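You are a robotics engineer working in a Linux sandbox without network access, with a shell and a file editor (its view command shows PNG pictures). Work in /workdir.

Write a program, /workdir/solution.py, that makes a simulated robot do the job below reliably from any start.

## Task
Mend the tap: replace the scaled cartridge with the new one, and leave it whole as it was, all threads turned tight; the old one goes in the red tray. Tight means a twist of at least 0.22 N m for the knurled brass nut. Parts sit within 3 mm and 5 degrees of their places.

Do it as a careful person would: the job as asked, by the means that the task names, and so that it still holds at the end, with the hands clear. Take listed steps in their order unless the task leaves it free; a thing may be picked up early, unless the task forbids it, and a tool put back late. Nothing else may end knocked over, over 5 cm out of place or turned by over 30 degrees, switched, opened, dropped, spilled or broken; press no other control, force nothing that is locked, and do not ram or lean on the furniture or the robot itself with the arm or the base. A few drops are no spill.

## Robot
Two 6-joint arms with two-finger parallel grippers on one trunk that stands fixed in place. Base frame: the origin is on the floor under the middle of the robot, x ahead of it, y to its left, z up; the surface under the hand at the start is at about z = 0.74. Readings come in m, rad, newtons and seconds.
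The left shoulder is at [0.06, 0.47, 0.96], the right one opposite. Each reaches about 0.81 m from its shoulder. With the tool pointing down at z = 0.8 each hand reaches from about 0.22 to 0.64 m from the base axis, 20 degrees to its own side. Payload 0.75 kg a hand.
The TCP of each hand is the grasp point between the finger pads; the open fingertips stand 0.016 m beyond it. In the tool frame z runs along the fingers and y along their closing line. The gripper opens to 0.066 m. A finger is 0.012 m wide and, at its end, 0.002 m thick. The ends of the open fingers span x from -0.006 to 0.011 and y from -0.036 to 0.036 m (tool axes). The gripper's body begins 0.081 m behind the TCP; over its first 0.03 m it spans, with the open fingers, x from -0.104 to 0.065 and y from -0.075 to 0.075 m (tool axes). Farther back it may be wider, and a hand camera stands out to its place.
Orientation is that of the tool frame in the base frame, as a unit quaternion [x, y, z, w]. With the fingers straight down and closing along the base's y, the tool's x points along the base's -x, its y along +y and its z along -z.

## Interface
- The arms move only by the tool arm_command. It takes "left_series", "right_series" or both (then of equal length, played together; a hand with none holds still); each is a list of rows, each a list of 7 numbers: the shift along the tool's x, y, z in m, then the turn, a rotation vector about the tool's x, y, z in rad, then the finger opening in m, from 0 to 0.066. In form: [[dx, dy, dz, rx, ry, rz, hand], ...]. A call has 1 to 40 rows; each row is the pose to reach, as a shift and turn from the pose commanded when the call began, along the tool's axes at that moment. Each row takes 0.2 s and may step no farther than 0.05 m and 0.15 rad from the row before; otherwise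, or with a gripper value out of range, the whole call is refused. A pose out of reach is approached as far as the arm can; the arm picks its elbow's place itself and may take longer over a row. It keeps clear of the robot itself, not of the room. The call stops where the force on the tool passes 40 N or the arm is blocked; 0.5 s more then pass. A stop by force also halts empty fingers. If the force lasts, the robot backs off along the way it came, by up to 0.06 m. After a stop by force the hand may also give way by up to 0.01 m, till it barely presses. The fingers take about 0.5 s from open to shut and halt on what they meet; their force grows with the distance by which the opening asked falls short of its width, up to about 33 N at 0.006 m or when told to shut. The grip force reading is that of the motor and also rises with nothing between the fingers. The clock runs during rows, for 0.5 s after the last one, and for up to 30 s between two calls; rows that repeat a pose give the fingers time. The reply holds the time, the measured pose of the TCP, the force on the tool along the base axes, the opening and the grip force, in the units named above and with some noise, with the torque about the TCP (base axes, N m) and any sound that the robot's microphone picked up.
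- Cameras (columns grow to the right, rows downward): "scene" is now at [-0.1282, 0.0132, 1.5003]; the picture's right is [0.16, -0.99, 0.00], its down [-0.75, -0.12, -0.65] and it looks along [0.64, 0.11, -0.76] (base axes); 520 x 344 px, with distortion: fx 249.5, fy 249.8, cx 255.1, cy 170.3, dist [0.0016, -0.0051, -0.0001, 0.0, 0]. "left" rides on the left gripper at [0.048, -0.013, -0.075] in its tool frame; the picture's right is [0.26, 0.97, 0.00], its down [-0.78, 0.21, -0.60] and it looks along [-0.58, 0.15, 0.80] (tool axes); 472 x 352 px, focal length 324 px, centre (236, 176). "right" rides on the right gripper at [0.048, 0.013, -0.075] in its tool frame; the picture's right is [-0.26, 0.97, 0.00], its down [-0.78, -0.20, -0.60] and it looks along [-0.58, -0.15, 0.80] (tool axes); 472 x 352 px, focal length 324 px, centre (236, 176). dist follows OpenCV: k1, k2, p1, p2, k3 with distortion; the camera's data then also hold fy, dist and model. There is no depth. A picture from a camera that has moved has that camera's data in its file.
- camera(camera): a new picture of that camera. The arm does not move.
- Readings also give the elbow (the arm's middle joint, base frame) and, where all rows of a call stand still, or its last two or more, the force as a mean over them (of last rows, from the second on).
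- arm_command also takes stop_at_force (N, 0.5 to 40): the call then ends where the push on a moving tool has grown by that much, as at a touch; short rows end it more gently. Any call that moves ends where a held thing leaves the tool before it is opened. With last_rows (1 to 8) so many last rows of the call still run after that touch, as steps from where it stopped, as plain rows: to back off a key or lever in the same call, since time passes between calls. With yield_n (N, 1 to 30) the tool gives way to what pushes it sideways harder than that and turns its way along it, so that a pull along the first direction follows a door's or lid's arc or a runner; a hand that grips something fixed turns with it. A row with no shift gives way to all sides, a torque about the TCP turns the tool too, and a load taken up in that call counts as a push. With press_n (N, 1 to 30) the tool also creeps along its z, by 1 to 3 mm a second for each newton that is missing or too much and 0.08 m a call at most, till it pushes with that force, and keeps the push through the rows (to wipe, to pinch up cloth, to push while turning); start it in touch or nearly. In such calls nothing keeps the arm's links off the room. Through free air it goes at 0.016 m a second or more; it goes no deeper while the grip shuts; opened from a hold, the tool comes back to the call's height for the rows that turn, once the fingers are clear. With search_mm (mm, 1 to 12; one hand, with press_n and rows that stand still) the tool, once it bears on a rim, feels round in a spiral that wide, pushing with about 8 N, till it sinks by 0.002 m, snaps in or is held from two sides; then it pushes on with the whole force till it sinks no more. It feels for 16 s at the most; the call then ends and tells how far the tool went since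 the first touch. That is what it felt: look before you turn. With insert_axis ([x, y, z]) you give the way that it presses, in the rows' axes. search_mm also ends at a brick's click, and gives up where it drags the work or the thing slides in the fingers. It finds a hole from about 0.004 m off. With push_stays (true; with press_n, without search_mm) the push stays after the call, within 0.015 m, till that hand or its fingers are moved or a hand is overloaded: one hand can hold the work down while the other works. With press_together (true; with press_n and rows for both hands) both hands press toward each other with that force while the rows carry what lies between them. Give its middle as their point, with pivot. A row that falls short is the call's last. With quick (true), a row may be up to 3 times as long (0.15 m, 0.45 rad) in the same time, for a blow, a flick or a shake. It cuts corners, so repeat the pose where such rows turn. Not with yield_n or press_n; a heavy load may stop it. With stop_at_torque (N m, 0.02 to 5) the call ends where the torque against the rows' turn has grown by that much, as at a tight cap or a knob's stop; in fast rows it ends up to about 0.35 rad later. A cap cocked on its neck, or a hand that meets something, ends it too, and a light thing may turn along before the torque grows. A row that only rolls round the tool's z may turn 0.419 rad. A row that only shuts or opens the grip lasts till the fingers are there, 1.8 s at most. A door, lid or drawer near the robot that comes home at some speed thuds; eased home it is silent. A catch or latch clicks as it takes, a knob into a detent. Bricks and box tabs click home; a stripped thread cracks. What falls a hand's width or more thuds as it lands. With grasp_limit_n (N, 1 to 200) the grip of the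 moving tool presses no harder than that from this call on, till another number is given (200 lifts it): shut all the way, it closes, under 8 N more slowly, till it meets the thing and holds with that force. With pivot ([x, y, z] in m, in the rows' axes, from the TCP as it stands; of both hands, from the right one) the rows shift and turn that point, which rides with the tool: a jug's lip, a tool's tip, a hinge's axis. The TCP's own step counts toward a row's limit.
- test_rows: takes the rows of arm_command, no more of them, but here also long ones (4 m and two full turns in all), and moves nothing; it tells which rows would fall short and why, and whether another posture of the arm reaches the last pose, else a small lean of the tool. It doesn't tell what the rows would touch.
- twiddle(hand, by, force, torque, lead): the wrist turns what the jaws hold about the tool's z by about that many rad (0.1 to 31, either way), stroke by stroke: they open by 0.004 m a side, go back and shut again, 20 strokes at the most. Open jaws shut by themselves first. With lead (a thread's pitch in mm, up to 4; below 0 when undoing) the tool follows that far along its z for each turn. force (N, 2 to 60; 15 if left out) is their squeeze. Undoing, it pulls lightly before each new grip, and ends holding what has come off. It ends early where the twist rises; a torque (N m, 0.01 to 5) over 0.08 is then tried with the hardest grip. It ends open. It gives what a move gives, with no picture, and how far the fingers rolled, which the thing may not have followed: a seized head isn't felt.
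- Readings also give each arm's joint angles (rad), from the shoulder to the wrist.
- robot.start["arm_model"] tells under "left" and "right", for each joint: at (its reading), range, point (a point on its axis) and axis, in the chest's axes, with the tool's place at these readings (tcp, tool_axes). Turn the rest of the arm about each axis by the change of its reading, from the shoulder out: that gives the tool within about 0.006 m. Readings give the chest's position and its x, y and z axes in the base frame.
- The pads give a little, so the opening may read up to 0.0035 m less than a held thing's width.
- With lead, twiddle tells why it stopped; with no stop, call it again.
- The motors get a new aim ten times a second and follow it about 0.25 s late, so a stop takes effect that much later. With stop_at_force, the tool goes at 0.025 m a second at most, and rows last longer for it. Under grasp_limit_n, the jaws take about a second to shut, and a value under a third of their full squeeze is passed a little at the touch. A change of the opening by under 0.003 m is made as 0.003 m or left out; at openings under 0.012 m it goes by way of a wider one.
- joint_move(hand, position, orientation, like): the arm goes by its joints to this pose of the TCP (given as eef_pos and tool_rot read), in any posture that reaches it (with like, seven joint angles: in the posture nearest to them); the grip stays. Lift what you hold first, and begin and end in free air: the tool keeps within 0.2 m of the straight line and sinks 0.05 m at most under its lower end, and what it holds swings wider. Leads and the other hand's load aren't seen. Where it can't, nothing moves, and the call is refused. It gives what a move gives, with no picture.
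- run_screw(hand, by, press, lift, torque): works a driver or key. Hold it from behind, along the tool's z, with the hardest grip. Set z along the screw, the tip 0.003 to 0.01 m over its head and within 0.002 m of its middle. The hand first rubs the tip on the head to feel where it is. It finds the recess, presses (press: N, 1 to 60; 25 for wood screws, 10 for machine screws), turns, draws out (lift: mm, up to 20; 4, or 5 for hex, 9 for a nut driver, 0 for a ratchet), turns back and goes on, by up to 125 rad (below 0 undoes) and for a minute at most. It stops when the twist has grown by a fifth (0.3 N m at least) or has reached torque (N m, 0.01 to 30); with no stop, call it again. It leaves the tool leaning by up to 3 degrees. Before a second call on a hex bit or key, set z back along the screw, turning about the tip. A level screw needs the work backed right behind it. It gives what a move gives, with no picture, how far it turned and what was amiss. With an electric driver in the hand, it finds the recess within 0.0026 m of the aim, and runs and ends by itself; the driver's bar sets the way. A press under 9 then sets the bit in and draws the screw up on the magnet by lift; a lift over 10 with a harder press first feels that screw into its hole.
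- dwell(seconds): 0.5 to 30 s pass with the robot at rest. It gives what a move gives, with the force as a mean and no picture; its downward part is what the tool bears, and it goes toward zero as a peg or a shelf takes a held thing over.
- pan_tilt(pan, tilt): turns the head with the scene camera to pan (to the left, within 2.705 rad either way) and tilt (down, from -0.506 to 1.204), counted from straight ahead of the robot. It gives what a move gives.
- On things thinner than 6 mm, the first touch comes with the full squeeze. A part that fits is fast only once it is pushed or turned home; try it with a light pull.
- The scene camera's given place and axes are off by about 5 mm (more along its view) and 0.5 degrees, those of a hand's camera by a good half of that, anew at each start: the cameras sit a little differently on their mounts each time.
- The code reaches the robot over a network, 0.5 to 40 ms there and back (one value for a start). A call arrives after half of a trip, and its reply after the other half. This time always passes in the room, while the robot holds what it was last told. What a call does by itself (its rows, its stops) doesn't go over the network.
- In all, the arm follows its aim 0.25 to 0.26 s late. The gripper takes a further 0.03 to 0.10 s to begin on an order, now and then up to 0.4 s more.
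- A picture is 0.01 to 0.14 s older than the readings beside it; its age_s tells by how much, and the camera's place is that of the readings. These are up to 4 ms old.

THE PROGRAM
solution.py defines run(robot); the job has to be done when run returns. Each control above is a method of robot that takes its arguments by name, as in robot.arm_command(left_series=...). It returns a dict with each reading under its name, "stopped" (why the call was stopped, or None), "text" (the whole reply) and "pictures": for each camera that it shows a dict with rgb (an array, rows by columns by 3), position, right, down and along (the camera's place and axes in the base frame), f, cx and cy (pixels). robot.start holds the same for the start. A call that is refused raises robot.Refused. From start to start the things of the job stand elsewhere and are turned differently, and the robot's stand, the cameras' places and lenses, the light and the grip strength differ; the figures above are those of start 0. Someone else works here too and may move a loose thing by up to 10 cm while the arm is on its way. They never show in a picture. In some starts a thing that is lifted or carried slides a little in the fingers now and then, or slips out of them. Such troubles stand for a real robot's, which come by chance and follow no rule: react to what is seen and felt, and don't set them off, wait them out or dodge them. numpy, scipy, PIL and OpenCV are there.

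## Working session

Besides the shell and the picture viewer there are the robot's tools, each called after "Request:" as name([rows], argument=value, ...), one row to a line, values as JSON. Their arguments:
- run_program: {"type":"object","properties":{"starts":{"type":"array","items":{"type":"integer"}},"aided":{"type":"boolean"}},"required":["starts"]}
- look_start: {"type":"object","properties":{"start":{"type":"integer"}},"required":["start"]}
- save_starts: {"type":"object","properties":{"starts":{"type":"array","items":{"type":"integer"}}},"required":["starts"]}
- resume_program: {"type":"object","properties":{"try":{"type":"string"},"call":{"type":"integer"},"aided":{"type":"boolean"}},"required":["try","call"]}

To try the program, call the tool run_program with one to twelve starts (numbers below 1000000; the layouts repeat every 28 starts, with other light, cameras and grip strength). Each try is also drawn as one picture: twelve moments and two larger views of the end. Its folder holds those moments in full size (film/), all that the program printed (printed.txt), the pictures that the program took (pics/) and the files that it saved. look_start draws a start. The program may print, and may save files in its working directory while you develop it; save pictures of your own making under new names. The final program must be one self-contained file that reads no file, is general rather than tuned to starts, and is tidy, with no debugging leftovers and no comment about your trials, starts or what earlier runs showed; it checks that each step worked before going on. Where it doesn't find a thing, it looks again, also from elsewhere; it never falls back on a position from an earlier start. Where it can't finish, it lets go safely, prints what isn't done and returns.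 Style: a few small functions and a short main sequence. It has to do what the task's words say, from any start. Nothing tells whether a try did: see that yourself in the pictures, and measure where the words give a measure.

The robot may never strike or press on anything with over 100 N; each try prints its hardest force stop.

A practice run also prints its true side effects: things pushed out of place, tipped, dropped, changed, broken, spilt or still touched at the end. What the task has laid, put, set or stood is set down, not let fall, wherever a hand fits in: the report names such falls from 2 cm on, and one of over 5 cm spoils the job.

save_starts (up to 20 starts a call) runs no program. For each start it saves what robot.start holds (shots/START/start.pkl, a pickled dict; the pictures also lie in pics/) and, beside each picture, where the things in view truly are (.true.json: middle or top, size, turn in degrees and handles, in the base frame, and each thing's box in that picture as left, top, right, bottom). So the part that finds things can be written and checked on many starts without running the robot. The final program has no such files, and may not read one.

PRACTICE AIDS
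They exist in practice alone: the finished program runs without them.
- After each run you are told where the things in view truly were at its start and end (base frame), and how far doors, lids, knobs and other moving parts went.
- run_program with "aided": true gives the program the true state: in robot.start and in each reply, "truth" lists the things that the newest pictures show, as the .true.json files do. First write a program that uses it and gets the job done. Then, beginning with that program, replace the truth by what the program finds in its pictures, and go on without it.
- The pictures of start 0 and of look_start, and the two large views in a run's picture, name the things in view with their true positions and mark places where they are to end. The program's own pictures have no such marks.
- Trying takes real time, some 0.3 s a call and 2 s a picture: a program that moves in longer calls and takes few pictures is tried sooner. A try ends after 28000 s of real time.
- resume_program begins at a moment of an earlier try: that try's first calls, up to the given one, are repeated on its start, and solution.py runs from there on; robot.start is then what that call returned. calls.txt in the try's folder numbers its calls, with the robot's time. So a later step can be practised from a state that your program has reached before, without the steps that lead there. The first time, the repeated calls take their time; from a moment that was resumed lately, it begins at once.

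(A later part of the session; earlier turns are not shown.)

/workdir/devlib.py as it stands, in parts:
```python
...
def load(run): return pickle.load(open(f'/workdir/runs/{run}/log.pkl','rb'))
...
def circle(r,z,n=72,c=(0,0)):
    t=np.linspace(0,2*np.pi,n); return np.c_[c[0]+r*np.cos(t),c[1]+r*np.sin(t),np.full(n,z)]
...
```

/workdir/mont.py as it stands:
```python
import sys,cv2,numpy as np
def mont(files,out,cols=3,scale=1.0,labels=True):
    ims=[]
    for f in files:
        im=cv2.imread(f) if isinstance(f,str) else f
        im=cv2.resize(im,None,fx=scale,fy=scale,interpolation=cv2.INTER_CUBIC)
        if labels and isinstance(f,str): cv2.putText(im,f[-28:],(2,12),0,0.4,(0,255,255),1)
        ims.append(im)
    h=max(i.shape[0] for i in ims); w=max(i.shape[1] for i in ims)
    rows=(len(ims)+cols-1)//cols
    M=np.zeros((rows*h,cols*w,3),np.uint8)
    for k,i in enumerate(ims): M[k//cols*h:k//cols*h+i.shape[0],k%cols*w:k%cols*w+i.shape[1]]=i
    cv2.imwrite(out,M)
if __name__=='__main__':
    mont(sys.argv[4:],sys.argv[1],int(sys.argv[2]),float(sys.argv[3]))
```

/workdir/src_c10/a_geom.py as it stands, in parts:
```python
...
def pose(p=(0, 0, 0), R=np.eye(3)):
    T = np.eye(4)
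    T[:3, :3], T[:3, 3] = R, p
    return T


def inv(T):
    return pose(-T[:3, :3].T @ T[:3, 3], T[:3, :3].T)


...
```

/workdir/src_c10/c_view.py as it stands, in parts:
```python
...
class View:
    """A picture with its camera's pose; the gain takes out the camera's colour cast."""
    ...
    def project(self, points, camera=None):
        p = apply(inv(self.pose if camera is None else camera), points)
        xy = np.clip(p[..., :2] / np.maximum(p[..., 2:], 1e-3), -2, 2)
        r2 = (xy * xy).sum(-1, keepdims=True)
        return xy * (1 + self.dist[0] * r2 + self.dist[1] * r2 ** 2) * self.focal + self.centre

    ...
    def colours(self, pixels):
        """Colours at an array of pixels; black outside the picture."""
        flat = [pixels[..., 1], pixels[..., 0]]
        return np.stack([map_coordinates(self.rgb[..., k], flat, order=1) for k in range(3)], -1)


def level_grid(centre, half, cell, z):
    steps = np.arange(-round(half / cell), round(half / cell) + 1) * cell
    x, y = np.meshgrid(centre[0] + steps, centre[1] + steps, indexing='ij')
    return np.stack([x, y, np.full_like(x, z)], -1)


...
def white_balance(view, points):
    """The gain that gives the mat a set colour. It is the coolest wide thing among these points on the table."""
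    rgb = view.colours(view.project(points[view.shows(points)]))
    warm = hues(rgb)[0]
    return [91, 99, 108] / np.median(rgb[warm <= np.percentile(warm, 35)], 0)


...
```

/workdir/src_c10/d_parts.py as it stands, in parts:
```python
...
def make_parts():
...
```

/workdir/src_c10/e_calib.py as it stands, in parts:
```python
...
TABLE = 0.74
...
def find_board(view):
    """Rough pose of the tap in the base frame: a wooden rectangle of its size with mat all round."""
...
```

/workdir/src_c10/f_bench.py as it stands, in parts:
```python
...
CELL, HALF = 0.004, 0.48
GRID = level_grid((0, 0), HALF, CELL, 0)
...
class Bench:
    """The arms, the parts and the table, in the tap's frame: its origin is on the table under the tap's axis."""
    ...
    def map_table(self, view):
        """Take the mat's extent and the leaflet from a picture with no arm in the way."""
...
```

View /workdir/v/a.png

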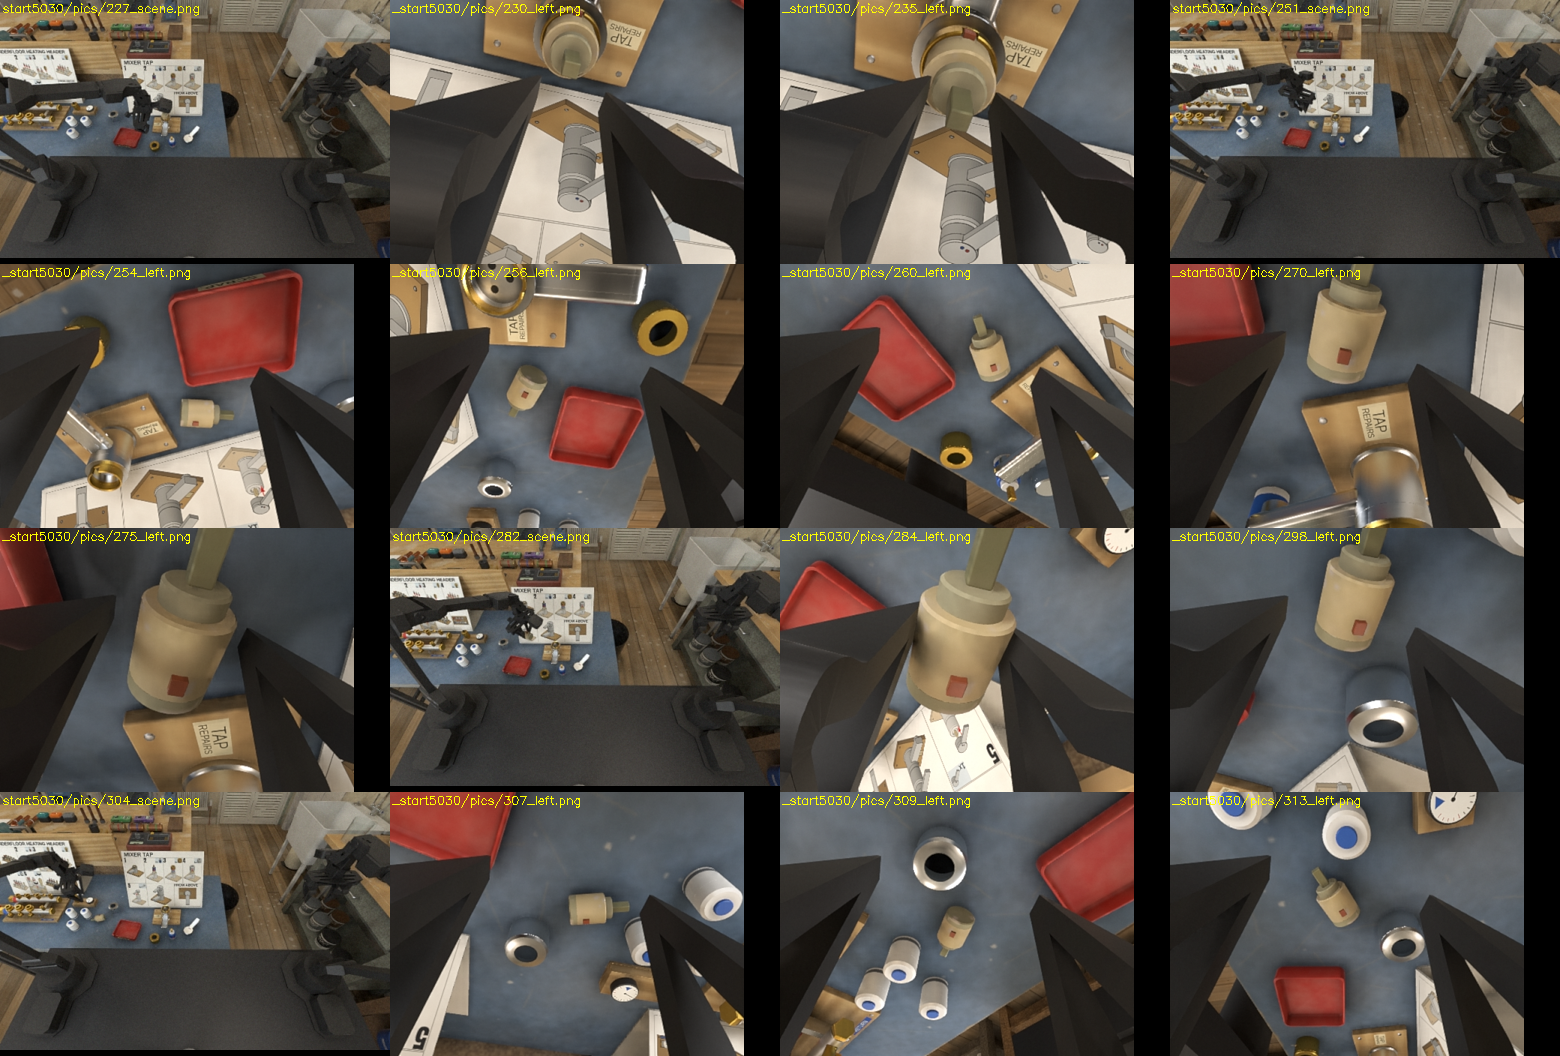

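View /workdir/v/b.png

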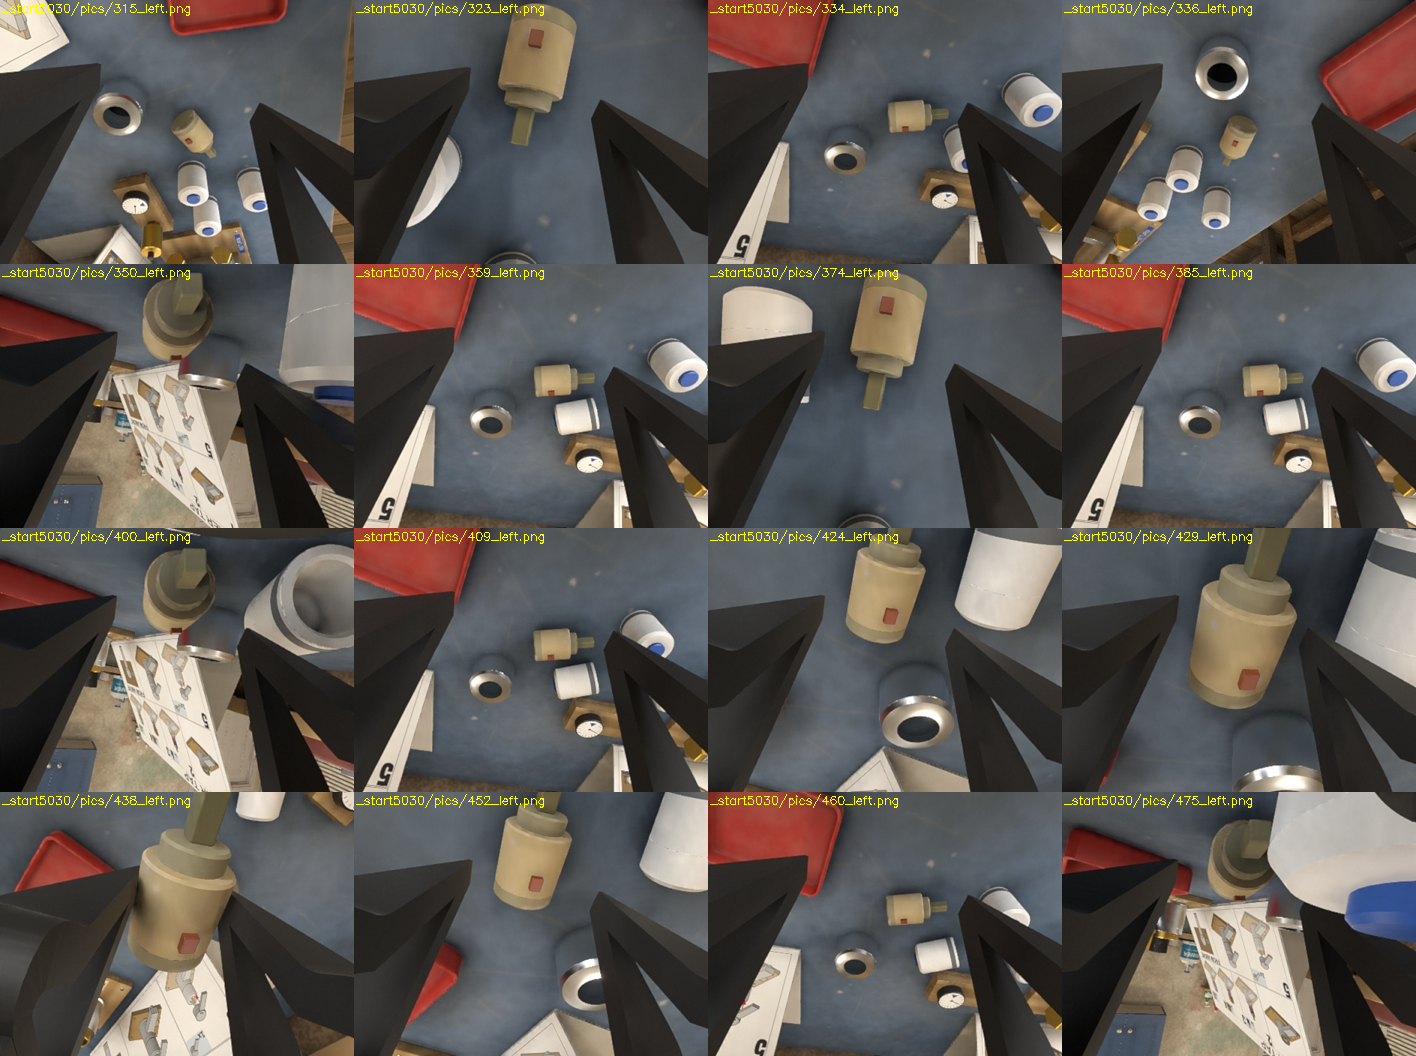

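```bash
cd /workdir && cp -r src src_c11 && cat devlog.py && echo ------- && cat dev1.py && echo ------- && cat dev7.py && echo ------- && cat scenes.py && echo ------- && cat devlib.py && echo ------ && cat stops.py && echo ----- && cat ed.py
```

```text
import pickle as _pk, base64 as _b64, io as _io
np.set_printoptions(precision=4,suppress=True,linewidth=220)
_out=open('log.txt','w'); _print=print
def print(*a):
    _print(*a,file=_out,flush=True)
    if str(a[0]).startswith(('FAILED','ALL','Not','LOST','SUM')): _print(' '.join(map(str,a))[:150])
class Logged:
    """dev only: records every call and reply"""
    def __init__(s, robot):
        s._r = robot; s.start = robot.start; s.Refused = robot.Refused
        s.log = [('start', {}, robot.start)]; s.cps = {}; s.n = RESUME[0]
    def __getattr__(s, name):
        f = getattr(s._r, name)
        def call(**kw):
            r = f(**kw); s.log.append((name, kw, r)); s.n += 1; return r
        return call
    def note(s, *a): s.log.append(('note', {}, s.dumps(a)))
    def seen(s, tag, arm, part, view, guess, T, score):
        tru = true_part(s, part)
        v = copy.copy(view); v.rgb = v.rgb.clip(0, 255).astype(np.uint8)
        s.note('seen', tag, arm.side, part.name, v, arm.pose, arm.width, guess, T, score, tru)
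        if T is None: print('   SEEN', tag, part.name, 'nothing', s.n); return
        o = f'   SEEN {tag} {part.name} {score:.2f} p{(T[:3,3]*1000).round(1)} yaw{np.degrees(bearing(T[:3,0])):.1f} tilt{np.degrees(T[:2,2]).round(1)} moved{((T-guess)[:3,3]*1000).round(1)}'
        if tru is not None: o += f' TRUTHERR{((T[:3,3]-tru[0][:3,3])*1000).round(1)} {np.degrees(wrap(bearing(T[:3,0])-bearing(tru[0][:3,0]))):.0f} truetilt {tru[1]}'
        print(o, 'call', s.n)
    def dumps(s, state):
        f = _io.BytesIO(); p = _pk.Pickler(f)
        def pid(o):
            if o is s: return 'robot'
            if isinstance(o, (type, type(st))) and o.__name__ in globals() and globals()[o.__name__] is o and o.__module__ == Logged.__module__: return o.__name__
        p.persistent_id = pid; p.dump(state); return f.getvalue()
    def cp(s, name, state):
        s.cps[name] = (s.n, s.dumps(state)); print('CP', name, s.n)
    def resume(s):
        u = _pk.Unpickler(_io.BytesIO(_b64.b64decode(RESUME[1])))
        u.persistent_load = lambda k: s if k == 'robot' else globals()[k]
        return u.load()
    def save(s): _pk.dump(s.log, open('log.pkl', 'wb')); _pk.dump(s.cps, open('cps.pkl', 'wb'))
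def st(a,tag='',goal=None):
    T=a.pose
    o=f"{tag} t{a.reply['t']} p{(T[:3,3]*1000).round(1)} tilt{np.degrees(T[:2,2]).round(1)} yaw{np.degrees(wrap(hand_yaw(T))):.1f} F{a.force.round(1)} M{a.torque.round(2)} w{a.width*1000:.1f} ff{a.reply[a.side+'_finger_force']}"
    if goal is not None: o+=f" err{((T[:3,3]-goal[:3,3])*1000).round(1)} {np.degrees(rotvec(T[:3,:3]@goal[:3,:3].T)).round(1)}"
    extra=[l for l in a.reply['text'].split('\n') if not l.startswith(('t:','left_','right_','chest','head pan','left joints','right joints','stops so far'))]
    print(o,*extra)
def run(robot):
    robot = Logged(robot)
    try: main(robot)
    finally: robot.save()
TAP=[None]
NAMES={'lever':('tap lever',(-0.034,0,0.0125)),'shroud':('chrome shroud',(0,0,0.0205)),'nut':('knurled brass nut',(0,0,0.0155)),'old cartridge':('scaled cartridge',(-0.0015,0,0.034)),'new cartridge':('new cartridge',(-0.0015,0,0.034))}
def true_part(robot,part):
    th=[r['truth'] for n,kw,r in robot.log if n!='note' and 'truth' in r]
    if not th: return None
    if TAP[0] is None:
        for T in th:
            d={t['name']:t for t in T if 'centre' in t}
            if 'chrome shroud' in d and 'tap lever' in d:
                TAP[0]=pose([*d['chrome shroud']['centre'][:2],0.74],turn(np.radians(d['tap lever']['yaw']+90))); break
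    name,off=NAMES[part.name]
    t=[t for t in th[-1] if t['name']==name and 'centre' in t]
    if not t or TAP[0] is None: return None
    return inv(TAP[0])@pose(t[0]['centre'],turn(np.radians(t[0]['yaw']+90)))@pose(-np.array(off)),t[0]['tilt']
-------
import pickle,numpy as np,cv2
from kin import *
from scipy.ndimage import map_coordinates
from scipy.optimize import least_squares
np.set_printoptions(precision=4,suppress=True,linewidth=200)
def views(path):
    L=pickle.load(open(path,'rb')); last=L[0][2]; out=[]; prev=last
    for n,kw,r in L[1:]:
        if n=='camera':
            side=kw['camera']; pic=r['pictures'][side]
            C=pose(pic['position'],Rot.from_matrix(np.c_[pic['right'],pic['down'],pic['along']]).as_matrix())
            out.append(dict(side=side,pic=pic,rgb=pic['rgb'],C=C,r=last,prev=prev,truth=r.get('truth'),T=reading(last,side) if side!='scene' else None))
        elif n!='note': prev=last; last=r
    return L[0][2],out
def proj(C,P,f=323.5,c=(236,176)):
    Q=(np.asarray(P)-C[:3,3])@C[:3,:3]
    return Q[...,:2]/Q[...,2:]*f+np.array(c)
def dots(rgb):
    f=rgb.astype(np.float32)+8
    r,g,b=f[...,0],f[...,1],f[...,2]
    red=(r-np.maximum(g,b))/r; blue=(b-np.maximum(r,g)*0.5-r*0.5)/b
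    res=[]
    for m,t in ((red,0.35),(blue,0.3)):
        n,lab,st,cen=cv2.connectedComponentsWithStats((m>t).astype(np.uint8))
        c=[]
        for i in range(1,n):
            if 8<st[i,4]<400 and st[i,4]>0.5*st[i,2]*st[i,3]: c.append((cen[i],st[i,4]))
        res.append(c)
    best=None
    for cr,ar in res[0]:
        for cb,ab in res[1]:
            d=np.linalg.norm(cr-cb); s=np.sqrt((ar+ab)/2)
            if 1.0*s<d<3.2*s and 0.4<ar/ab<2.5 and (best is None or ar+ab>best[0]): best=(ar+ab,cr,cb)
    return None if best is None else np.array(best[1:])
if __name__=='__main__':
  for run in ('007_start0','007_start29'):
    st,V=views(f'runs/{run}/log.pkl')
    tap=np.array([t for t in st['truth'] if t['name']=='chrome shroud'][0]['centre'])
    for v in V[::4]:
        d=dots(v['rgb'])
        print(v['side'],None if d is None else (d.mean(0)-proj(v['C'],[tap[0]-0.012,tap[1],0.878])).round(1), (inv(v['T'])@v['C'])[:3,3], np.degrees(rotvec((inv(v['T'])@v['C'])[:3,:3])).round(2))
-------
from devlib import *
import os
def outline(g,half):
    rows=[]
    for s in (-1,1):
        a,b,za,zb,sa,sb=g.reshape(2,6)[int(s*half>0)]
        y=s*abs(half); c=np.array([[a+sa*0.02,y,za-0.02],[a,y,za],[b,y,zb],[b-sb*0.02,y,zb-0.02]])
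        for p,q,out in zip(c,c[1:],([1,0,0],[0,0,1],[-1,0,0])):
            rows+=[(p+t*(q-p),out,q-p) for t in np.linspace(0.15,0.85,6)]
    return np.moveaxis(np.array(rows,float),1,0)
def edges(v,g,half,span):
    P,O,A=outline(g,half); px,n=normals(v,P,O,A/norm(A)[:,None]); steps,rgb=profiles(v,px,n,span+1)
    b=np.log(rgb.mean(-1)+10); st=b[:,4:]-b[:,:-4]
    return px+n*peak_offsets(steps[2:-2],st)[:,None],n,st.max(1)
D=[]
for s in os.listdir('shots'):
    st=pickle.load(open(f'shots/{s}/start.pkl','rb'))
    for side in ('left','right'):
        a=Arm(Fake(st),side); v=View(st['pictures'][side]); v.m=a.given_mount; v.half=a.width/2*(1 if side=='left' else -1); v.t=np.zeros(3); v.side=side; v.s=s; D.append(v)
g=np.array([0.0096,-0.0005,0.0143,0.0143,0.3,0.2]*2)
for it,span in enumerate((20,12,6,3,2,2)):
    for v in D:
        v.pose=shifted(v.m,v.t); v.e=edges(v,g,v.half,span)
    def res(v,g,t): return ((v.project(outline(g,v.half)[0],shifted(v.m,t))-v.e[0])*v.e[1]).sum(1)*(v.e[2]>0.25)
    for k in range(3):
        for v in D: v.t=least_squares(lambda t:np.r_[res(v,g,t),t/0.02],v.t,loss='cauchy',f_scale=max(0.4,span/8),x_scale=1e-3).x
        m=np.median([v.t for v in D],0); m[1]=0
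        for v in D: v.t=v.t-m
        g=least_squares(lambda g:np.concatenate([res(v,g,v.t) for v in D]+[(g[[2,3,8,9]]-0.0143)*3000]),g,loss='cauchy',f_scale=max(0.4,span/8),x_scale=([1e-3]*4+[0.05]*2)*2).x
    R=np.array([res(v,g,v.t) for v in D]); print(g,np.median(np.abs(R)))
for side in ('left','right'):
    T=np.array([v.t for v in D if v.side==side])*1000; print(side,T.mean(0),T.std(0)); print(np.median([res(v,g,v.t) for v in D if v.side==side],0).round(1))
print([(v.s,v.side,(v.t*1000).round(1)) for v in D if v.s in('0','29','9')])
-------
from devlib import *
import json,os
def scenes():
    """(name, view, true tap pose, things)"""
    out=[]
    def tap(th):
        d={t['name']:t for t in th if 'centre' in t}
        if 'tap lever' in d:
            yaw=np.radians(d['tap lever']['yaw']+90)
            return pose(np.r_[d['tap lever']['centre'][:2],0.74]+turn(yaw)@[0.034,0,0],turn(yaw))
    lay={}
    for s in sorted(os.listdir('shots'),key=int):
        st=pickle.load(open(f'shots/{s}/start.pkl','rb')); th=json.load(open(f'shots/{s}/pics/000_scene.true.json'))['things']
        T=tap(th)
        if T is not None: lay[int(s)%28]=(T,th)
        out.append([f'shot{s}',View(st['pictures']['scene']),int(s)%28])
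    for r in sorted(os.listdir('runs')):
        if int(r[:3])>=24 and os.path.exists(f'runs/{r}/log.pkl') and r[:3] not in('027','028'):
            L=[l for l in load(r) if l[0]=='camera' and l[1]['camera']=='scene']
            if L: out.append([r,View(L[0][2]['pictures']['scene']),int(r.split('start')[1])%28])
    return [(n,v,*lay[k]) for n,v,k in out]
if __name__=='__main__':
    S=scenes(); pickle.dump([(n,v.__dict__,T,th) for n,v,T,th in S],open('scenes.pkl','wb')); print(len(S))
def cached():
    out=[]
    for n,d,T,th in pickle.load(open('scenes.pkl','rb')):
        v=View.__new__(View); v.__dict__=d; out.append((n,v,T,th))
    return out
-------
import glob,pickle,sys,io
for f in sorted(glob.glob('/workdir/src/*.py')): exec(compile(open(f).read(),f,'exec'))
from mont import mont
np.set_printoptions(precision=4,suppress=True,linewidth=220)
class Fake:
    def __init__(s,start): s.start=start
def load(run): return pickle.load(open(f'/workdir/runs/{run}/log.pkl','rb'))
def loads(b):
    u=pickle.Unpickler(io.BytesIO(b)); u.persistent_load=lambda k: None if k=='robot' else globals()[k]; return u.load()
def notes(run): return [loads(r) for n,kw,r in load(run) if n=='note']
def cps(run): return {k:(n,loads(b)) for k,(n,b) in pickle.load(open(f'/workdir/runs/{run}/cps.pkl','rb')).items()}
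def views(run,arms=None):
    """every hand picture of a run, with true pose, tool pose, width and the next truth"""
    L=[l for l in load(run) if l[0]!='note']
    if arms is None:
        arms=list(cps(run).values())[-1][1]
        if not isinstance(arms,list): arms=arms.arms
    out=[]
    for k,(n,kw,r) in enumerate(L):
        if 'left_eef_pos' in r:
            for a in arms: a.read(r)
        if n=='camera' and kw['camera']!='scene':
            a=[a for a in arms if a.side==kw['camera']][0]
            class R: camera=lambda s,camera:r
            a.robot=R(); v=a.look(); v.tool=a.true_pose(v.q); v.width=a.width; v.side=a.side; v.k=k
            v.truth={t['name']:t for t in r.get('truth',[]) if 'centre' in t}; out.append(v)
    return out
def circle(r,z,n=72,c=(0,0)):
    t=np.linspace(0,2*np.pi,n); return np.c_[c[0]+r*np.cos(t),c[1]+r*np.sin(t),np.full(n,z)]
def crop(v,centre,half,scale,lines=(),dots=(),gamma=1.0):
    c=np.round(v.project(np.array(centre,float))).astype(int)
    M=np.array([[scale,0,scale*(half-c[0])],[0,scale,scale*(half-c[1])]],float)
    im=cv2.warpAffine(255*(v.rgb[...,::-1]/255)**gamma,M,(int(2*half*scale),)*2,flags=cv2.INTER_CUBIC).clip(0,255).astype(np.uint8).copy()
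    cols=[(0,255,0),(255,0,255),(255,255,0),(0,0,255),(0,255,255),(255,128,0)]
    for i,l in enumerate(lines):
        for p in v.project(np.array(l,float)):
            cv2.circle(im,tuple(np.round((M@np.r_[p,1])*8).astype(int).tolist()),6,cols[i%6],-1,cv2.LINE_AA,3)
    for i,l in enumerate(dots):
        for p in l: cv2.circle(im,tuple(np.round((M@np.r_[p,1])*8).astype(int).tolist()),8,cols[(i+3)%6],-1,cv2.LINE_AA,3)
    return im
------
import sys,pickle,glob,numpy as np
for run in sys.argv[1:]:
  for d in sorted(glob.glob(f'runs/{run}*')):
    L=[l for l in pickle.load(open(d+'/log.pkl','rb')) if l[0]!='note']
    cps={n:k for k,(n,b) in pickle.load(open(d+'/cps.pkl','rb')).items()}
    cur=''
    for k,(n,kw,r) in enumerate(L):
        if isinstance(r,dict) and 'text' in r and k:
            ex=[l for l in r['text'].split('\n') if not l.startswith(('t:','left_','right_','chest','head pan','left joints','right joints','stops so far'))]
            ex=[l for l in ex if any(w in l for w in ('stopped','reach','blocked','thud','crack')) and 'torque' not in l and 'twist' not in l]
            if ex:
                side='left' if 'left_series' in kw else 'right'
                rows=kw.get(side+'_series',[])
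                print(d[5:],cur,k,n,len(rows),'t',r['t'],np.round(r[side+'_eef_pos'],3),r[side+'_contact_force'],' | '.join(ex)[:210])
        cur=cps.get(k,cur)
-----
import os; os.chdir('/workdir')
def sub(f,a,b,n=1):
    f=f if os.path.exists(f) else 'src/'+[g for g in os.listdir('src') if g.startswith(f)][0]
    s=open(f).read(); assert a in s,(f,a); open(f,'w').write(s.replace(a,b) if n==0 else s.replace(a,b,n))
```

```bash
cd /workdir && grep -n -i -v -E "^[0-9]+ [0-9.]+ s [a-z_]+$" runs/056_start5031/calls.txt | head; grep -n joint_move runs/056_start5031/calls.txt; cat runs/056_start5030/pics/009_scene.json | head -50; ls runs | wc -l; ls shots | wc -l; nproc
```

```text
1:1 1.3 s joint_move
2:2 3.0 s joint_move
158:158 217.1 s joint_move
423:423 605.3 s joint_move
{"position": [-0.1322, 0.0, 1.4935], "right": [0.0007, -1.0, 0.0], "down": [-0.8126, -0.0006, -0.5828], "along": [0.5828, 0.0004, -0.8126], "f": 222.3, "cx": 255.1, "cy": 170.3, "fy": 222.6, "dist": [0.0016, -0.0051, -0.0001, 0.0, 0], "model": "radial", "age_s": 0.078}213
94
2
```

```bash
cd /workdir && awk '$1>380 && $1<430' runs/056_start5031/calls.txt | awk '{printf "%s:%s:%s ", $1,$2,substr($4,1,3)} END{print ""}';  awk '$1>110 && $1<185' runs/056_start5031/calls.txt | awk '{printf "%s:%s:%s ", $1,$2,substr($4,1,3)} END{print ""}'; ls runs/056_start5031/pics | grep png | tr '\n' ' '; echo; ls -t p*.py exp*.py t*.py | head -12; cat p25.py; echo ----; cat p24.py; grep -n DEV src/*.py; for r in runs/05[456]_*; do echo -n "$(basename $r):$(grep -c joint_move $r/calls.txt) "; done
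```

```text
381:518.1:arm 382:519.0:arm 383:519.7:arm 384:521.0:arm 385:521.7:arm 386:530.2:arm 387:533.7:arm 388:534.4:arm 389:535.8:arm 390:540.0:arm 391:541.0:arm 392:541.7:arm 393:543.0:arm 394:543.7:arm 395:545.0:arm 396:545.9:arm 397:546.8:arm 398:547.7:arm 399:548.6:arm 400:549.3:arm 401:550.6:arm 402:551.3:arm 403:561.4:arm 404:569.9:arm 405:572.4:arm 406:573.1:arm 407:574.5:arm 408:578.8:arm 409:579.7:arm 410:580.7:arm 411:581.6:arm 412:582.3:arm 413:583.6:arm 414:584.3:arm 415:594.8:arm 416:599.0:arm 417:599.9:arm 418:600.8:arm 419:601.7:arm 420:602.6:arm 421:603.3:arm 422:604.6:arm 423:605.3:joi 424:606.8:arm 425:606.8:cam 426:609.0:arm 427:610.1:arm 428:614.1:arm 429:614.1:cam 
111:141.9:arm 112:143.8:arm 113:149.5:arm 114:150.2:arm 115:151.5:arm 116:155.9:arm 117:156.8:arm 118:157.5:arm 119:158.8:arm 120:159.7:arm 121:160.7:arm 122:161.6:arm 123:162.5:arm 124:164.4:arm 125:170.1:arm 126:170.8:arm 127:171.9:arm 128:176.2:arm 129:177.1:arm 130:178.1:arm 131:179.0:arm 132:179.9:arm 133:180.7:arm 134:182.0:arm 135:182.7:arm 136:184.0:arm 137:184.9:arm 138:185.8:arm 139:186.5:arm 140:187.8:arm 141:188.7:arm 142:189.6:arm 143:190.5:arm 144:192.4:arm 145:198.1:arm 146:198.8:arm 147:200.2:arm 148:204.5:arm 149:205.4:arm 150:206.1:arm 151:207.4:arm 152:208.3:arm 153:209.2:arm 154:211.1:arm 155:214.2:arm 156:215.1:arm 157:216.4:arm 158:217.1:joi 159:219.6:arm 160:220.5:arm 161:221.4:arm 162:222.1:arm 163:223.6:arm 164:224.6:arm 165:225.4:arm 166:227.4:arm 167:233.1:arm 168:233.8:arm 169:235.1:arm 170:239.4:arm 171:240.3:arm 172:241.0:arm 173:242.3:arm 174:243.2:arm 175:244.1:arm 176:245.0:arm 177:245.9:arm 178:247.4:arm 179:248.1:arm 180:249.4:arm 181:250.9:arm 182:250.9:cam 183:253.1:arm 184:259.7:arm 
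000_left.png 000_right.png 000_scene.png 007_scene.png 009_scene.png 011_left.png 012_left.png 015_left.png 018_left.png 020_left.png 023_left.png 025_left.png 028_left.png 030_left.png 035_left.png 040_left.png 052_scene.png 055_left.png 071_left.png 075_left.png 081_left.png 090_scene.png 092_left.png 108_left.png 113_left.png 119_left.png 212_left.png 216_left.png 221_left.png 232_scene.png 234_left.png 249_left.png 252_scene.png 255_left.png 260_left.png 274_scene.png 276_left.png 291_left.png 295_scene.png 297_scene.png 300_left.png 302_left.png 306_left.png 309_left.png 314_left.png 322_left.png 356_left.png 360_left.png 366_left.png 373_left.png 403_left.png 407_left.png 412_left.png 470_left.png 474_left.png 479_left.png 486_left.png 511_left.png 532_left.png 536_left.png 541_left.png 548_left.png 570_left.png 595_left.png 599_scene.png 601_scene.png 
p25.py
t74.py
p24.py
t73.py
t72.py
p23.py
exp9.py
t71.py
p22.py
p21.py
t70.py
exp6.py
from ed import sub
sub('g_','''        tight = not free and wring(arm) > 0.8 * TIGHT
        if tight:
            break
''','''        tight = not free and wring(arm) > 0.9 * TIGHT
        if tight:
            print(f'The wrist reads a twist of {arm.torque[2]:.2f} N m on the nut.')
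            break
''')
sub('g_','''            if arm.part:
                part.pose = upright(arm.pose @ arm.hold)
            part.known = False
''','''            if arm.part:
                print(f'The {part.name} has slipped from the fingers.')
                part.pose = upright(arm.pose @ arm.hold)
            part.known = False
''')
----
from ed import sub
sub('g_','''    before, snapped = arm.pose[2, 3] - T[2, 3], arm.snapped
    heights = np.r_[np.arange(before - 0.008, 0.016, -0.008), np.arange(min(before - 0.003, 0.013), -0.055, -0.003)]
    for asked, reached in slide(arm, T, heights):
''','''    def heights(height):
        """The steps are short near the end, and for as long as the hand is off its line."""
        while height > -0.055:
            height -= 0.007 if height > 0.02 and norm(gap(arm.pose, T)[:2]) < 0.0008 else 0.003
            yield height

    before, snapped = arm.pose[2, 3] - T[2, 3], arm.snapped
    for asked, reached in slide(arm, T, heights(before)):
''')
sub('g_','''    arm.go(raised(T, HOVER + 0.012), raised(T, HOVER + 0.003), step=0.008)
''','''    arm.go(raised(T, HOVER + 0.022), raised(T, HOVER + 0.014), step=0.008)
''')
src/e_calib.py:142:            arm.robot.note('calib', arm.side, views, edges, error, arm.offsets, inv(arm.given_mount) @ arm.mount, arm.base)  # DEV
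src/e_calib.py:143:            print('calib', arm.side, len(views), edges, error, np.degrees(arm.offsets).round(2), (inv(arm.given_mount) @ arm.mount)[:3, 3].round(4), inv(arm.base)[:3, 3].round(4))  # DEV
src/f_bench.py:148:        self.robot.note('survey', self.room < 0.001, self.tray, new.pose)  # DEV
src/g_skills.py:13:    arm.robot.seen('see', arm, part, view, part.pose, T, score)  # DEV
src/g_skills.py:28:    arm.robot.seen(f'hand {[round(float(f[1]), 2) for f in fits]}', arm, part, view, hand @ arm.hold, T, score)  # DEV
src/g_skills.py:45:            arm.robot.seen(f'scan {sure}', arm, part, views[-1], part.pose, T, score)  # DEV
src/g_skills.py:52:    print('agreed', score, T)  # DEV
src/g_skills.py:81:        st(arm, f'  slide {height * 1000:.0f} trim{(trim[:2] * 1000).round(1)}', T)  # DEV
src/g_skills.py:99:    st(arm, 'shut')  # DEV
src/g_skills.py:137:        st(arm, f'  slide {(height + lead) * 1000:.0f} lift', start)  # DEV
src/g_skills.py:209:    st(arm, 'push from', path[0])  # DEV
src/g_skills.py:211:    st(arm, 'push to', path[-1])  # DEV
src/g_skills.py:297:    print('check tray', part.colour(view.colours(view.project(apply(part.pose, part.top)))).mean())  # DEV
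src/g_skills.py:316:        st(arm, 'wiggle', T)  # DEV
src/g_skills.py:347:    st(arm, 'pressed', T)  # DEV
src/g_skills.py:392:    st(arm, 'pull', held)  # DEV
src/g_skills.py:395:    st(arm, 'back', held)  # DEV
src/g_skills.py:411:        st(arm, 'break')  # DEV
src/g_skills.py:413:        st(arm, 'stroke')  # DEV
src/g_skills.py:422:        st(arm, 'tight')  # DEV
src/g_skills.py:437:        st(arm, 'press', T)  # DEV
src/g_skills.py:439:        st(arm, 'stroke', T)  # DEV
src/g_skills.py:455:        print('STEP', step.__name__, part.name)  # DEV
src/g_skills.py:461:            st(arm, 'LOST')  # DEV
src/g_skills.py:462:            bench.robot.cp(f'lost{bench.robot.n}', bench)  # DEV
054_start5000:4 054_start5001:3 054_start5002:4 054_start5003:3 054_start5004:3 054_start5005:3 054_start5006:3 054_start5007:3 054_start5008:3 054_start5009:3 054_start5010:3 054_start5011:3 055_start5012:3 055_start5013:3 055_start5014:4 055_start5015:3 055_start5016:3 055_start5017:3 055_start5018:3 055_start5019:3 055_start5020:3 055_start5021:3 055_start5022:3 055_start5023:3 056_start5024:3 056_start5025:3 056_start5026:3 056_start5027:3 056_start5028:3 056_start5029:3 056_start5030:4 056_start5031:4 056_start5032:3 056_start5033:4 056_start5034:3 056_start5035:3 
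```

```bash
cd /workdir && for f in exp5.py exp6.py exp7.py exp8.py exp9.py; do echo "=== $f"; cat $f; done; ls runs | cut -c1-3 | sort | uniq -c | tail -15; ls runs/05[0-3]*/cps.pkl | wc -l
```

```text
=== exp5.py
def main(robot):
    bench=Bench(robot)
    for arm in bench.arms: arm.jump(arm.joints_for(arm.rest))
    bench.picture()
=== exp6.py


def main(robot):
    bench=robot.resume(); TAP[0]=bench.TAP
    arm=bench.arm; step,part=steps_of(bench)[bench.k]
    if arm.part: part.pose=upright(arm.pose@arm.hold)
    part.known=False; arm.let_go(); arm.hover(arm.pose)
    try:
        persist(bench,step,part)
        print('ALL DONE')
    except Failed as e:
        print('FAILED',e); withdraw(bench)
    robot.cp('end',bench)
    bench.arm.travel(bench.arm.rest)
    bench.picture()
=== exp7.py
def topple(bench,part,side,lean0=0.0):
    """dev only: lay a standing part over so that it falls on its side"""
    locate(bench,part); arm=bench.take_arm(bench.arm_for(part.pose[:3,3]))
    R=hand_rot(bearing(part.pose[:3,3]-arm.shoulder)+side,lean0)
    grasp=inv(part.gripped())@pose(apply(part.gripped(),part.grip*UP)-0.006*R[:,2],R)
    take(arm,part,grasp); lift(arm); bench.survey()
    for spot in free_spots(bench,arm,0.04):
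        goals=[part.resting(spot[:3,3]*[1,1,0]+0.004*UP,hand_rot(bearing(spot[:3,3]-arm.shoulder)+sd,0.9)@arm.hold[:3,:3]) for sd in (0.9,-0.9,0.5,-0.5,0)]
        goals=[g for g in goals if effort(arm,g@inv(arm.hold))<9 and clearance(apply(g@inv(arm.hold),hand_points(OPEN)),bench.posts(part))>0.01]
        if goals: goal=goals[0]; break
    arm.travel(goal@inv(arm.hold)); arm.let_go(); arm.set_grip(OPEN)
    arm.go(backed(arm.pose,0.06)); arm.hover(arm.pose)
    part.pose=upright(goal); part.known=False
def stand(bench,part):
    find(bench,part); return True
def main(robot):
    if RESUME[0]:
        bench=robot.resume(); TAP[0]=bench.TAP
    else:
        bench=Bench(robot); bench.set_up(); bench.k=0
        true_part(robot,bench.parts[0]); bench.TAP=TAP[0]
    lever,shroud,nut,old,new=bench.parts
    todo=[lambda:persist(bench,lambda b,p:topple(b,p,0) or 1,new),lambda:persist(bench,stand,new),lambda:persist(bench,take_off,lever),lambda:persist(bench,take_off,shroud),
          lambda:persist(bench,lambda b,p:topple(b,p,0,-0.35) or 1,shroud),lambda:persist(bench,stand,shroud)]
        if k<bench.k: continue
        bench.k=k; robot.cp(f's{k}',bench)
        try: f(); print('SUM ok',k)
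        except (Failed,Lost,StopIteration) as e:
            print('FAILED',k,repr(e)); withdraw(bench)
    bench.arm.travel(bench.arm.rest)
    bench.picture()
=== exp8.py
def main(robot):
    arm=Arm(robot,'left')
    T0=arm.forward(arm.aim)
    for y in (0.35,0.25,0.15,0.05,-0.05,-0.12):
      for z in (0.77,0.82):
        for lean in (-0.65,0,0.45,0.9):
          for yaw in (0,-0.8,-1.57,1.57):
            if lean==0 and yaw in(-0.8,): continue
            rows=[];xs=np.arange(0.40,0.1,-0.015)
            for x in xs:
                T=inv(T0)@pose([x,y,z],hand_rot(yaw,lean))
                rows.append([*T[:3,3].tolist(),*rotvec(T[:3,:3]).tolist(),0.066])
            try:
                r=robot.test_rows(left_series=rows); t=r['text']
            except robot.Refused as e: t='REF '+str(e)
            print('P',y,z,lean,yaw,repr(t))
=== exp9.py
def main(robot):
    bench=robot.resume(); TAP[0]=bench.TAP
    for a in bench.arms:
        a.part=None; a.read(robot.start); a.aim=a.q; a.grip=OPEN
    arm=bench.main; arm.sync(); bench.helper.sync()
    lever=bench.parts[0]; lever.known=False
    bench.survey(); search(bench,lever,np.array([-0.125,-0.122,0]),False)
    print('known',lever.known,lever.pose)
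    axis=-lever.pose[:3,2]; edge=lever.pose[:3,3]-lever.radius*UP-0.0235*axis
    arc = ((0.048, 0.034), (0.028, 0.034), (0.014, 0.039), (0, 0.041), (-0.016, 0.039))
    plan=plan_stroke(bench, lever, [edge + out * axis + up * UP for out, up in arc])
    try: push(bench,lever,plan)
    except Lost: pass
    lever.known=False
    bench.k=0; robot.cp('lostX',bench)
    try:
        persist(bench,take_off,lever)
        print('ALL DONE')
    except Failed as e:
        print('FAILED',e); withdraw(bench)
    robot.cp('end',bench)
    bench.arm.travel(bench.arm.rest)
    bench.picture()
     12 042
      4 043
      4 044
     12 045
     12 046
      8 047
      1 048
      1 049
      1 050
      1 051
     12 052
      1 053
     12 054
     12 055
     12 056
15
```

```bash
cd /workdir && tail -25 runs/052_start*/solution.py | tail -26; for f in exp1.py exp2.py exp3.py exp4.py; do echo "=== $f"; head -20 $f; done
```

```text
=== exp1.py
def main(robot):
    arms=[Arm(robot,s) for s in ('left','right')]
    for a in arms: a.jump(park_pose(a))
    scene=survey(robot); tap=find_board(scene); print(tap[:3,3],np.degrees(bearing(tap[:3,0])))
    for a in arms: a.base=inv(tap)
    a=min(arms,key=lambda a:norm(a.shoulder[:2]))
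    calibrate(a)
    robot.cp('cal',arms)
    for z,x,y in ((0.19,0,0),(0.17,0,0),(0.19,0,0),(0.19,-0.1,0),(0.19,0,0),(0.165,0,0)):
        for lean in np.arange(0,0.6,0.02):
            G=pose([x,y,z],hand_rot(0,lean))
            if a.reaches(G): break
        a.go(G); st(a,'go',G); n=robot.n; ok=a.settle(G); st(a,f'settle {ok} {robot.n-n}',G)
    robot.cp('above',arms)
=== exp2.py
def main(robot):
    arms=robot.resume(); a=min(arms,key=lambda a:norm(a.shoulder[:2])); N='knurled brass nut'
    R0=hand_rot(0); a.look()
    for k in range(3):
        a.read(robot.dwell(seconds=30)); print(thing(a,N))
    a.sync(); a.grip=OPEN
    G=pose([0,0,0.097],R0); a.go(G,step=0.012); a.set_grip(0); st(a,'shut')
    for j in range(16):
        a.roll(-0.008,0.1); print(a.torque[2].round(2),np.degrees(hand_yaw(a.pose)).round(2),thing(a,N))
    a.roll(-0.3,0.1); print(a.torque[2].round(2),np.degrees(hand_yaw(a.pose)).round(2),thing(a,N))
    for j in range(50):
        a.roll(0.012,0.1); print(a.torque[2].round(2),np.degrees(hand_yaw(a.pose)).round(2),thing(a,N))
    for j in range(20):
        a.roll(-0.012,0.1); print(a.torque[2].round(2),np.degrees(hand_yaw(a.pose)).round(2),thing(a,N))
=== exp3.py
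def main(robot):
    if RESUME[0]:
        bench=robot.resume(); TAP[0]=bench.TAP
    else:
        bench=Bench(robot); bench.set_up(); bench.k=0
        true_part(robot,bench.parts[0]); bench.TAP=TAP[0]
    try:
        for k,(step,part) in enumerate(steps_of(bench)):
            if k<bench.k: continue
            bench.k=k; robot.cp(f's{k}',bench)
            persist(bench,step,part)
        print('ALL DONE')
    except Failed as e:
        print('FAILED',e); withdraw(bench)
    bench.arm.travel(bench.arm.rest)
    bench.picture()
    print('SUM',[l.split(None,1)[1].strip() for l in open('log.txt') if l.startswith('STEP')].__len__(),'steps',sum('wiggle' in l for l in open('log.txt')),'wiggles')
=== exp4.py
def work(arm,T,kind,sign,lead):
    out=[]
    r=gap(T,arm.pose)[2]
    for k in range(5):
        M=shifted(T,(min(r+lead,0.013+lead/2) if sign>0 else r-lead)*UP)
        ring=[turn(a)[:,0] for a in np.arange(8)*np.pi/4]
        if kind=='circle': arm.follow([shifted(M,0.004*d) for d in ring]+[M])
        if kind=='rock': arm.follow([pose(M[:3,3],rot(0.04*d)@M[:3,:3]) for d in ring]+[M])
        if kind=='roll': arm.follow([pose(M[:3,3],turn(0.07*(-1)**i)@M[:3,:3]) for i in range(8)]+[M])
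        if kind=='shake': arm.follow([shifted(M,0.006*turn(i*2.5)[:,0]) for i in range(8)]+[M])
        if kind=='wide': arm.follow([shifted(M,0.009*d) for d in ring]+[M])
        if kind=='pump': arm.follow([shifted(M,sign*(0.002-lead*(i%3==0))*UP) for i in range(9)])
        if kind=='lead': arm.follow([M],rest=3)
        r=gap(T,arm.pose)[2]; out.append(f'{r*1000:.0f}/{arm.force[2]:.0f}'+('!' if arm.reply['stopped'] else '')); st(arm,kind,T)
        if (r>0.011 if sign>0 else r<0.0005): break
    return ' '.join(out)
def main(robot):
    bench=robot.resume(); TAP[0]=bench.TAP
    arm=bench.arm; old=bench.parts[3]
    _,grasp,_=plan_grasp(bench,old,old.gripped())tail: option used in invalid context -- 2
```

```bash
cd /workdir && cat > t80.py <<'EOF'
from devlib import *
import json,os
def scene(run,k):
    f=f'runs/{run}/pics/{k}_scene'; d=json.load(open(f+'.json')); d['rgb']=cv2.imread(f+'.png')[...,::-1]; return d
def bench_of(run):
    ks=sorted(f[:3] for f in os.listdir(f'runs/{run}/pics') if f.endswith('_scene.png'))
    b=Bench.__new__(Bench); b.parts=make_parts(); b.parts[-1].pose,b.parts[-1].known=pose([-0.1,0,0]),False
    class R: note=lambda *a:None
    class A: part=None
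    b.robot=R(); b.arm=A()
    b.gain=white_balance(View(scene(run,ks[1])),level_grid((0.42,0),0.16,0.008,TABLE))
    v=View(scene(run,ks[2]),b.gain); tap=find_board(v); b.frame=inv(tap); v.pose=b.frame@v.pose
    b.map_table(v); return b,v
def draw(b,v,name,posts=()):
    im=v.colours(v.project(GRID))[...,::-1].clip(0,255).astype(np.uint8); S=2
    im[~b.table]//=2
    im=cv2.resize(im,None,fx=S,fy=S)
    px=lambda p:(int((p[1]+HALF)/CELL*S),int((p[0]+HALF)/CELL*S))
    for p in b.leaflet: cv2.circle(im,px(p),1,(255,0,0),-1)
    for p in posts: cv2.circle(im,px(p),max(1,int(p[2]/CELL*S)),(0,255,0),1)
    im=im[::-1,::-1][70:-110].copy(); cv2.putText(im,name,(2,12),0,0.45,(0,255,255),1); return im
if __name__=='__main__':
    runs=[r for r in sorted(os.listdir('runs')) if r[:3] in sys.argv[1:]]
    ims=[]
    for r in runs:
        b,v=bench_of(r); ims.append(draw(b,v,r,getattr(b,'clutter',())))
    mont(ims,'v/a.png',3)
EOF
python3 t80.py 056
```

```text
(no output)
```

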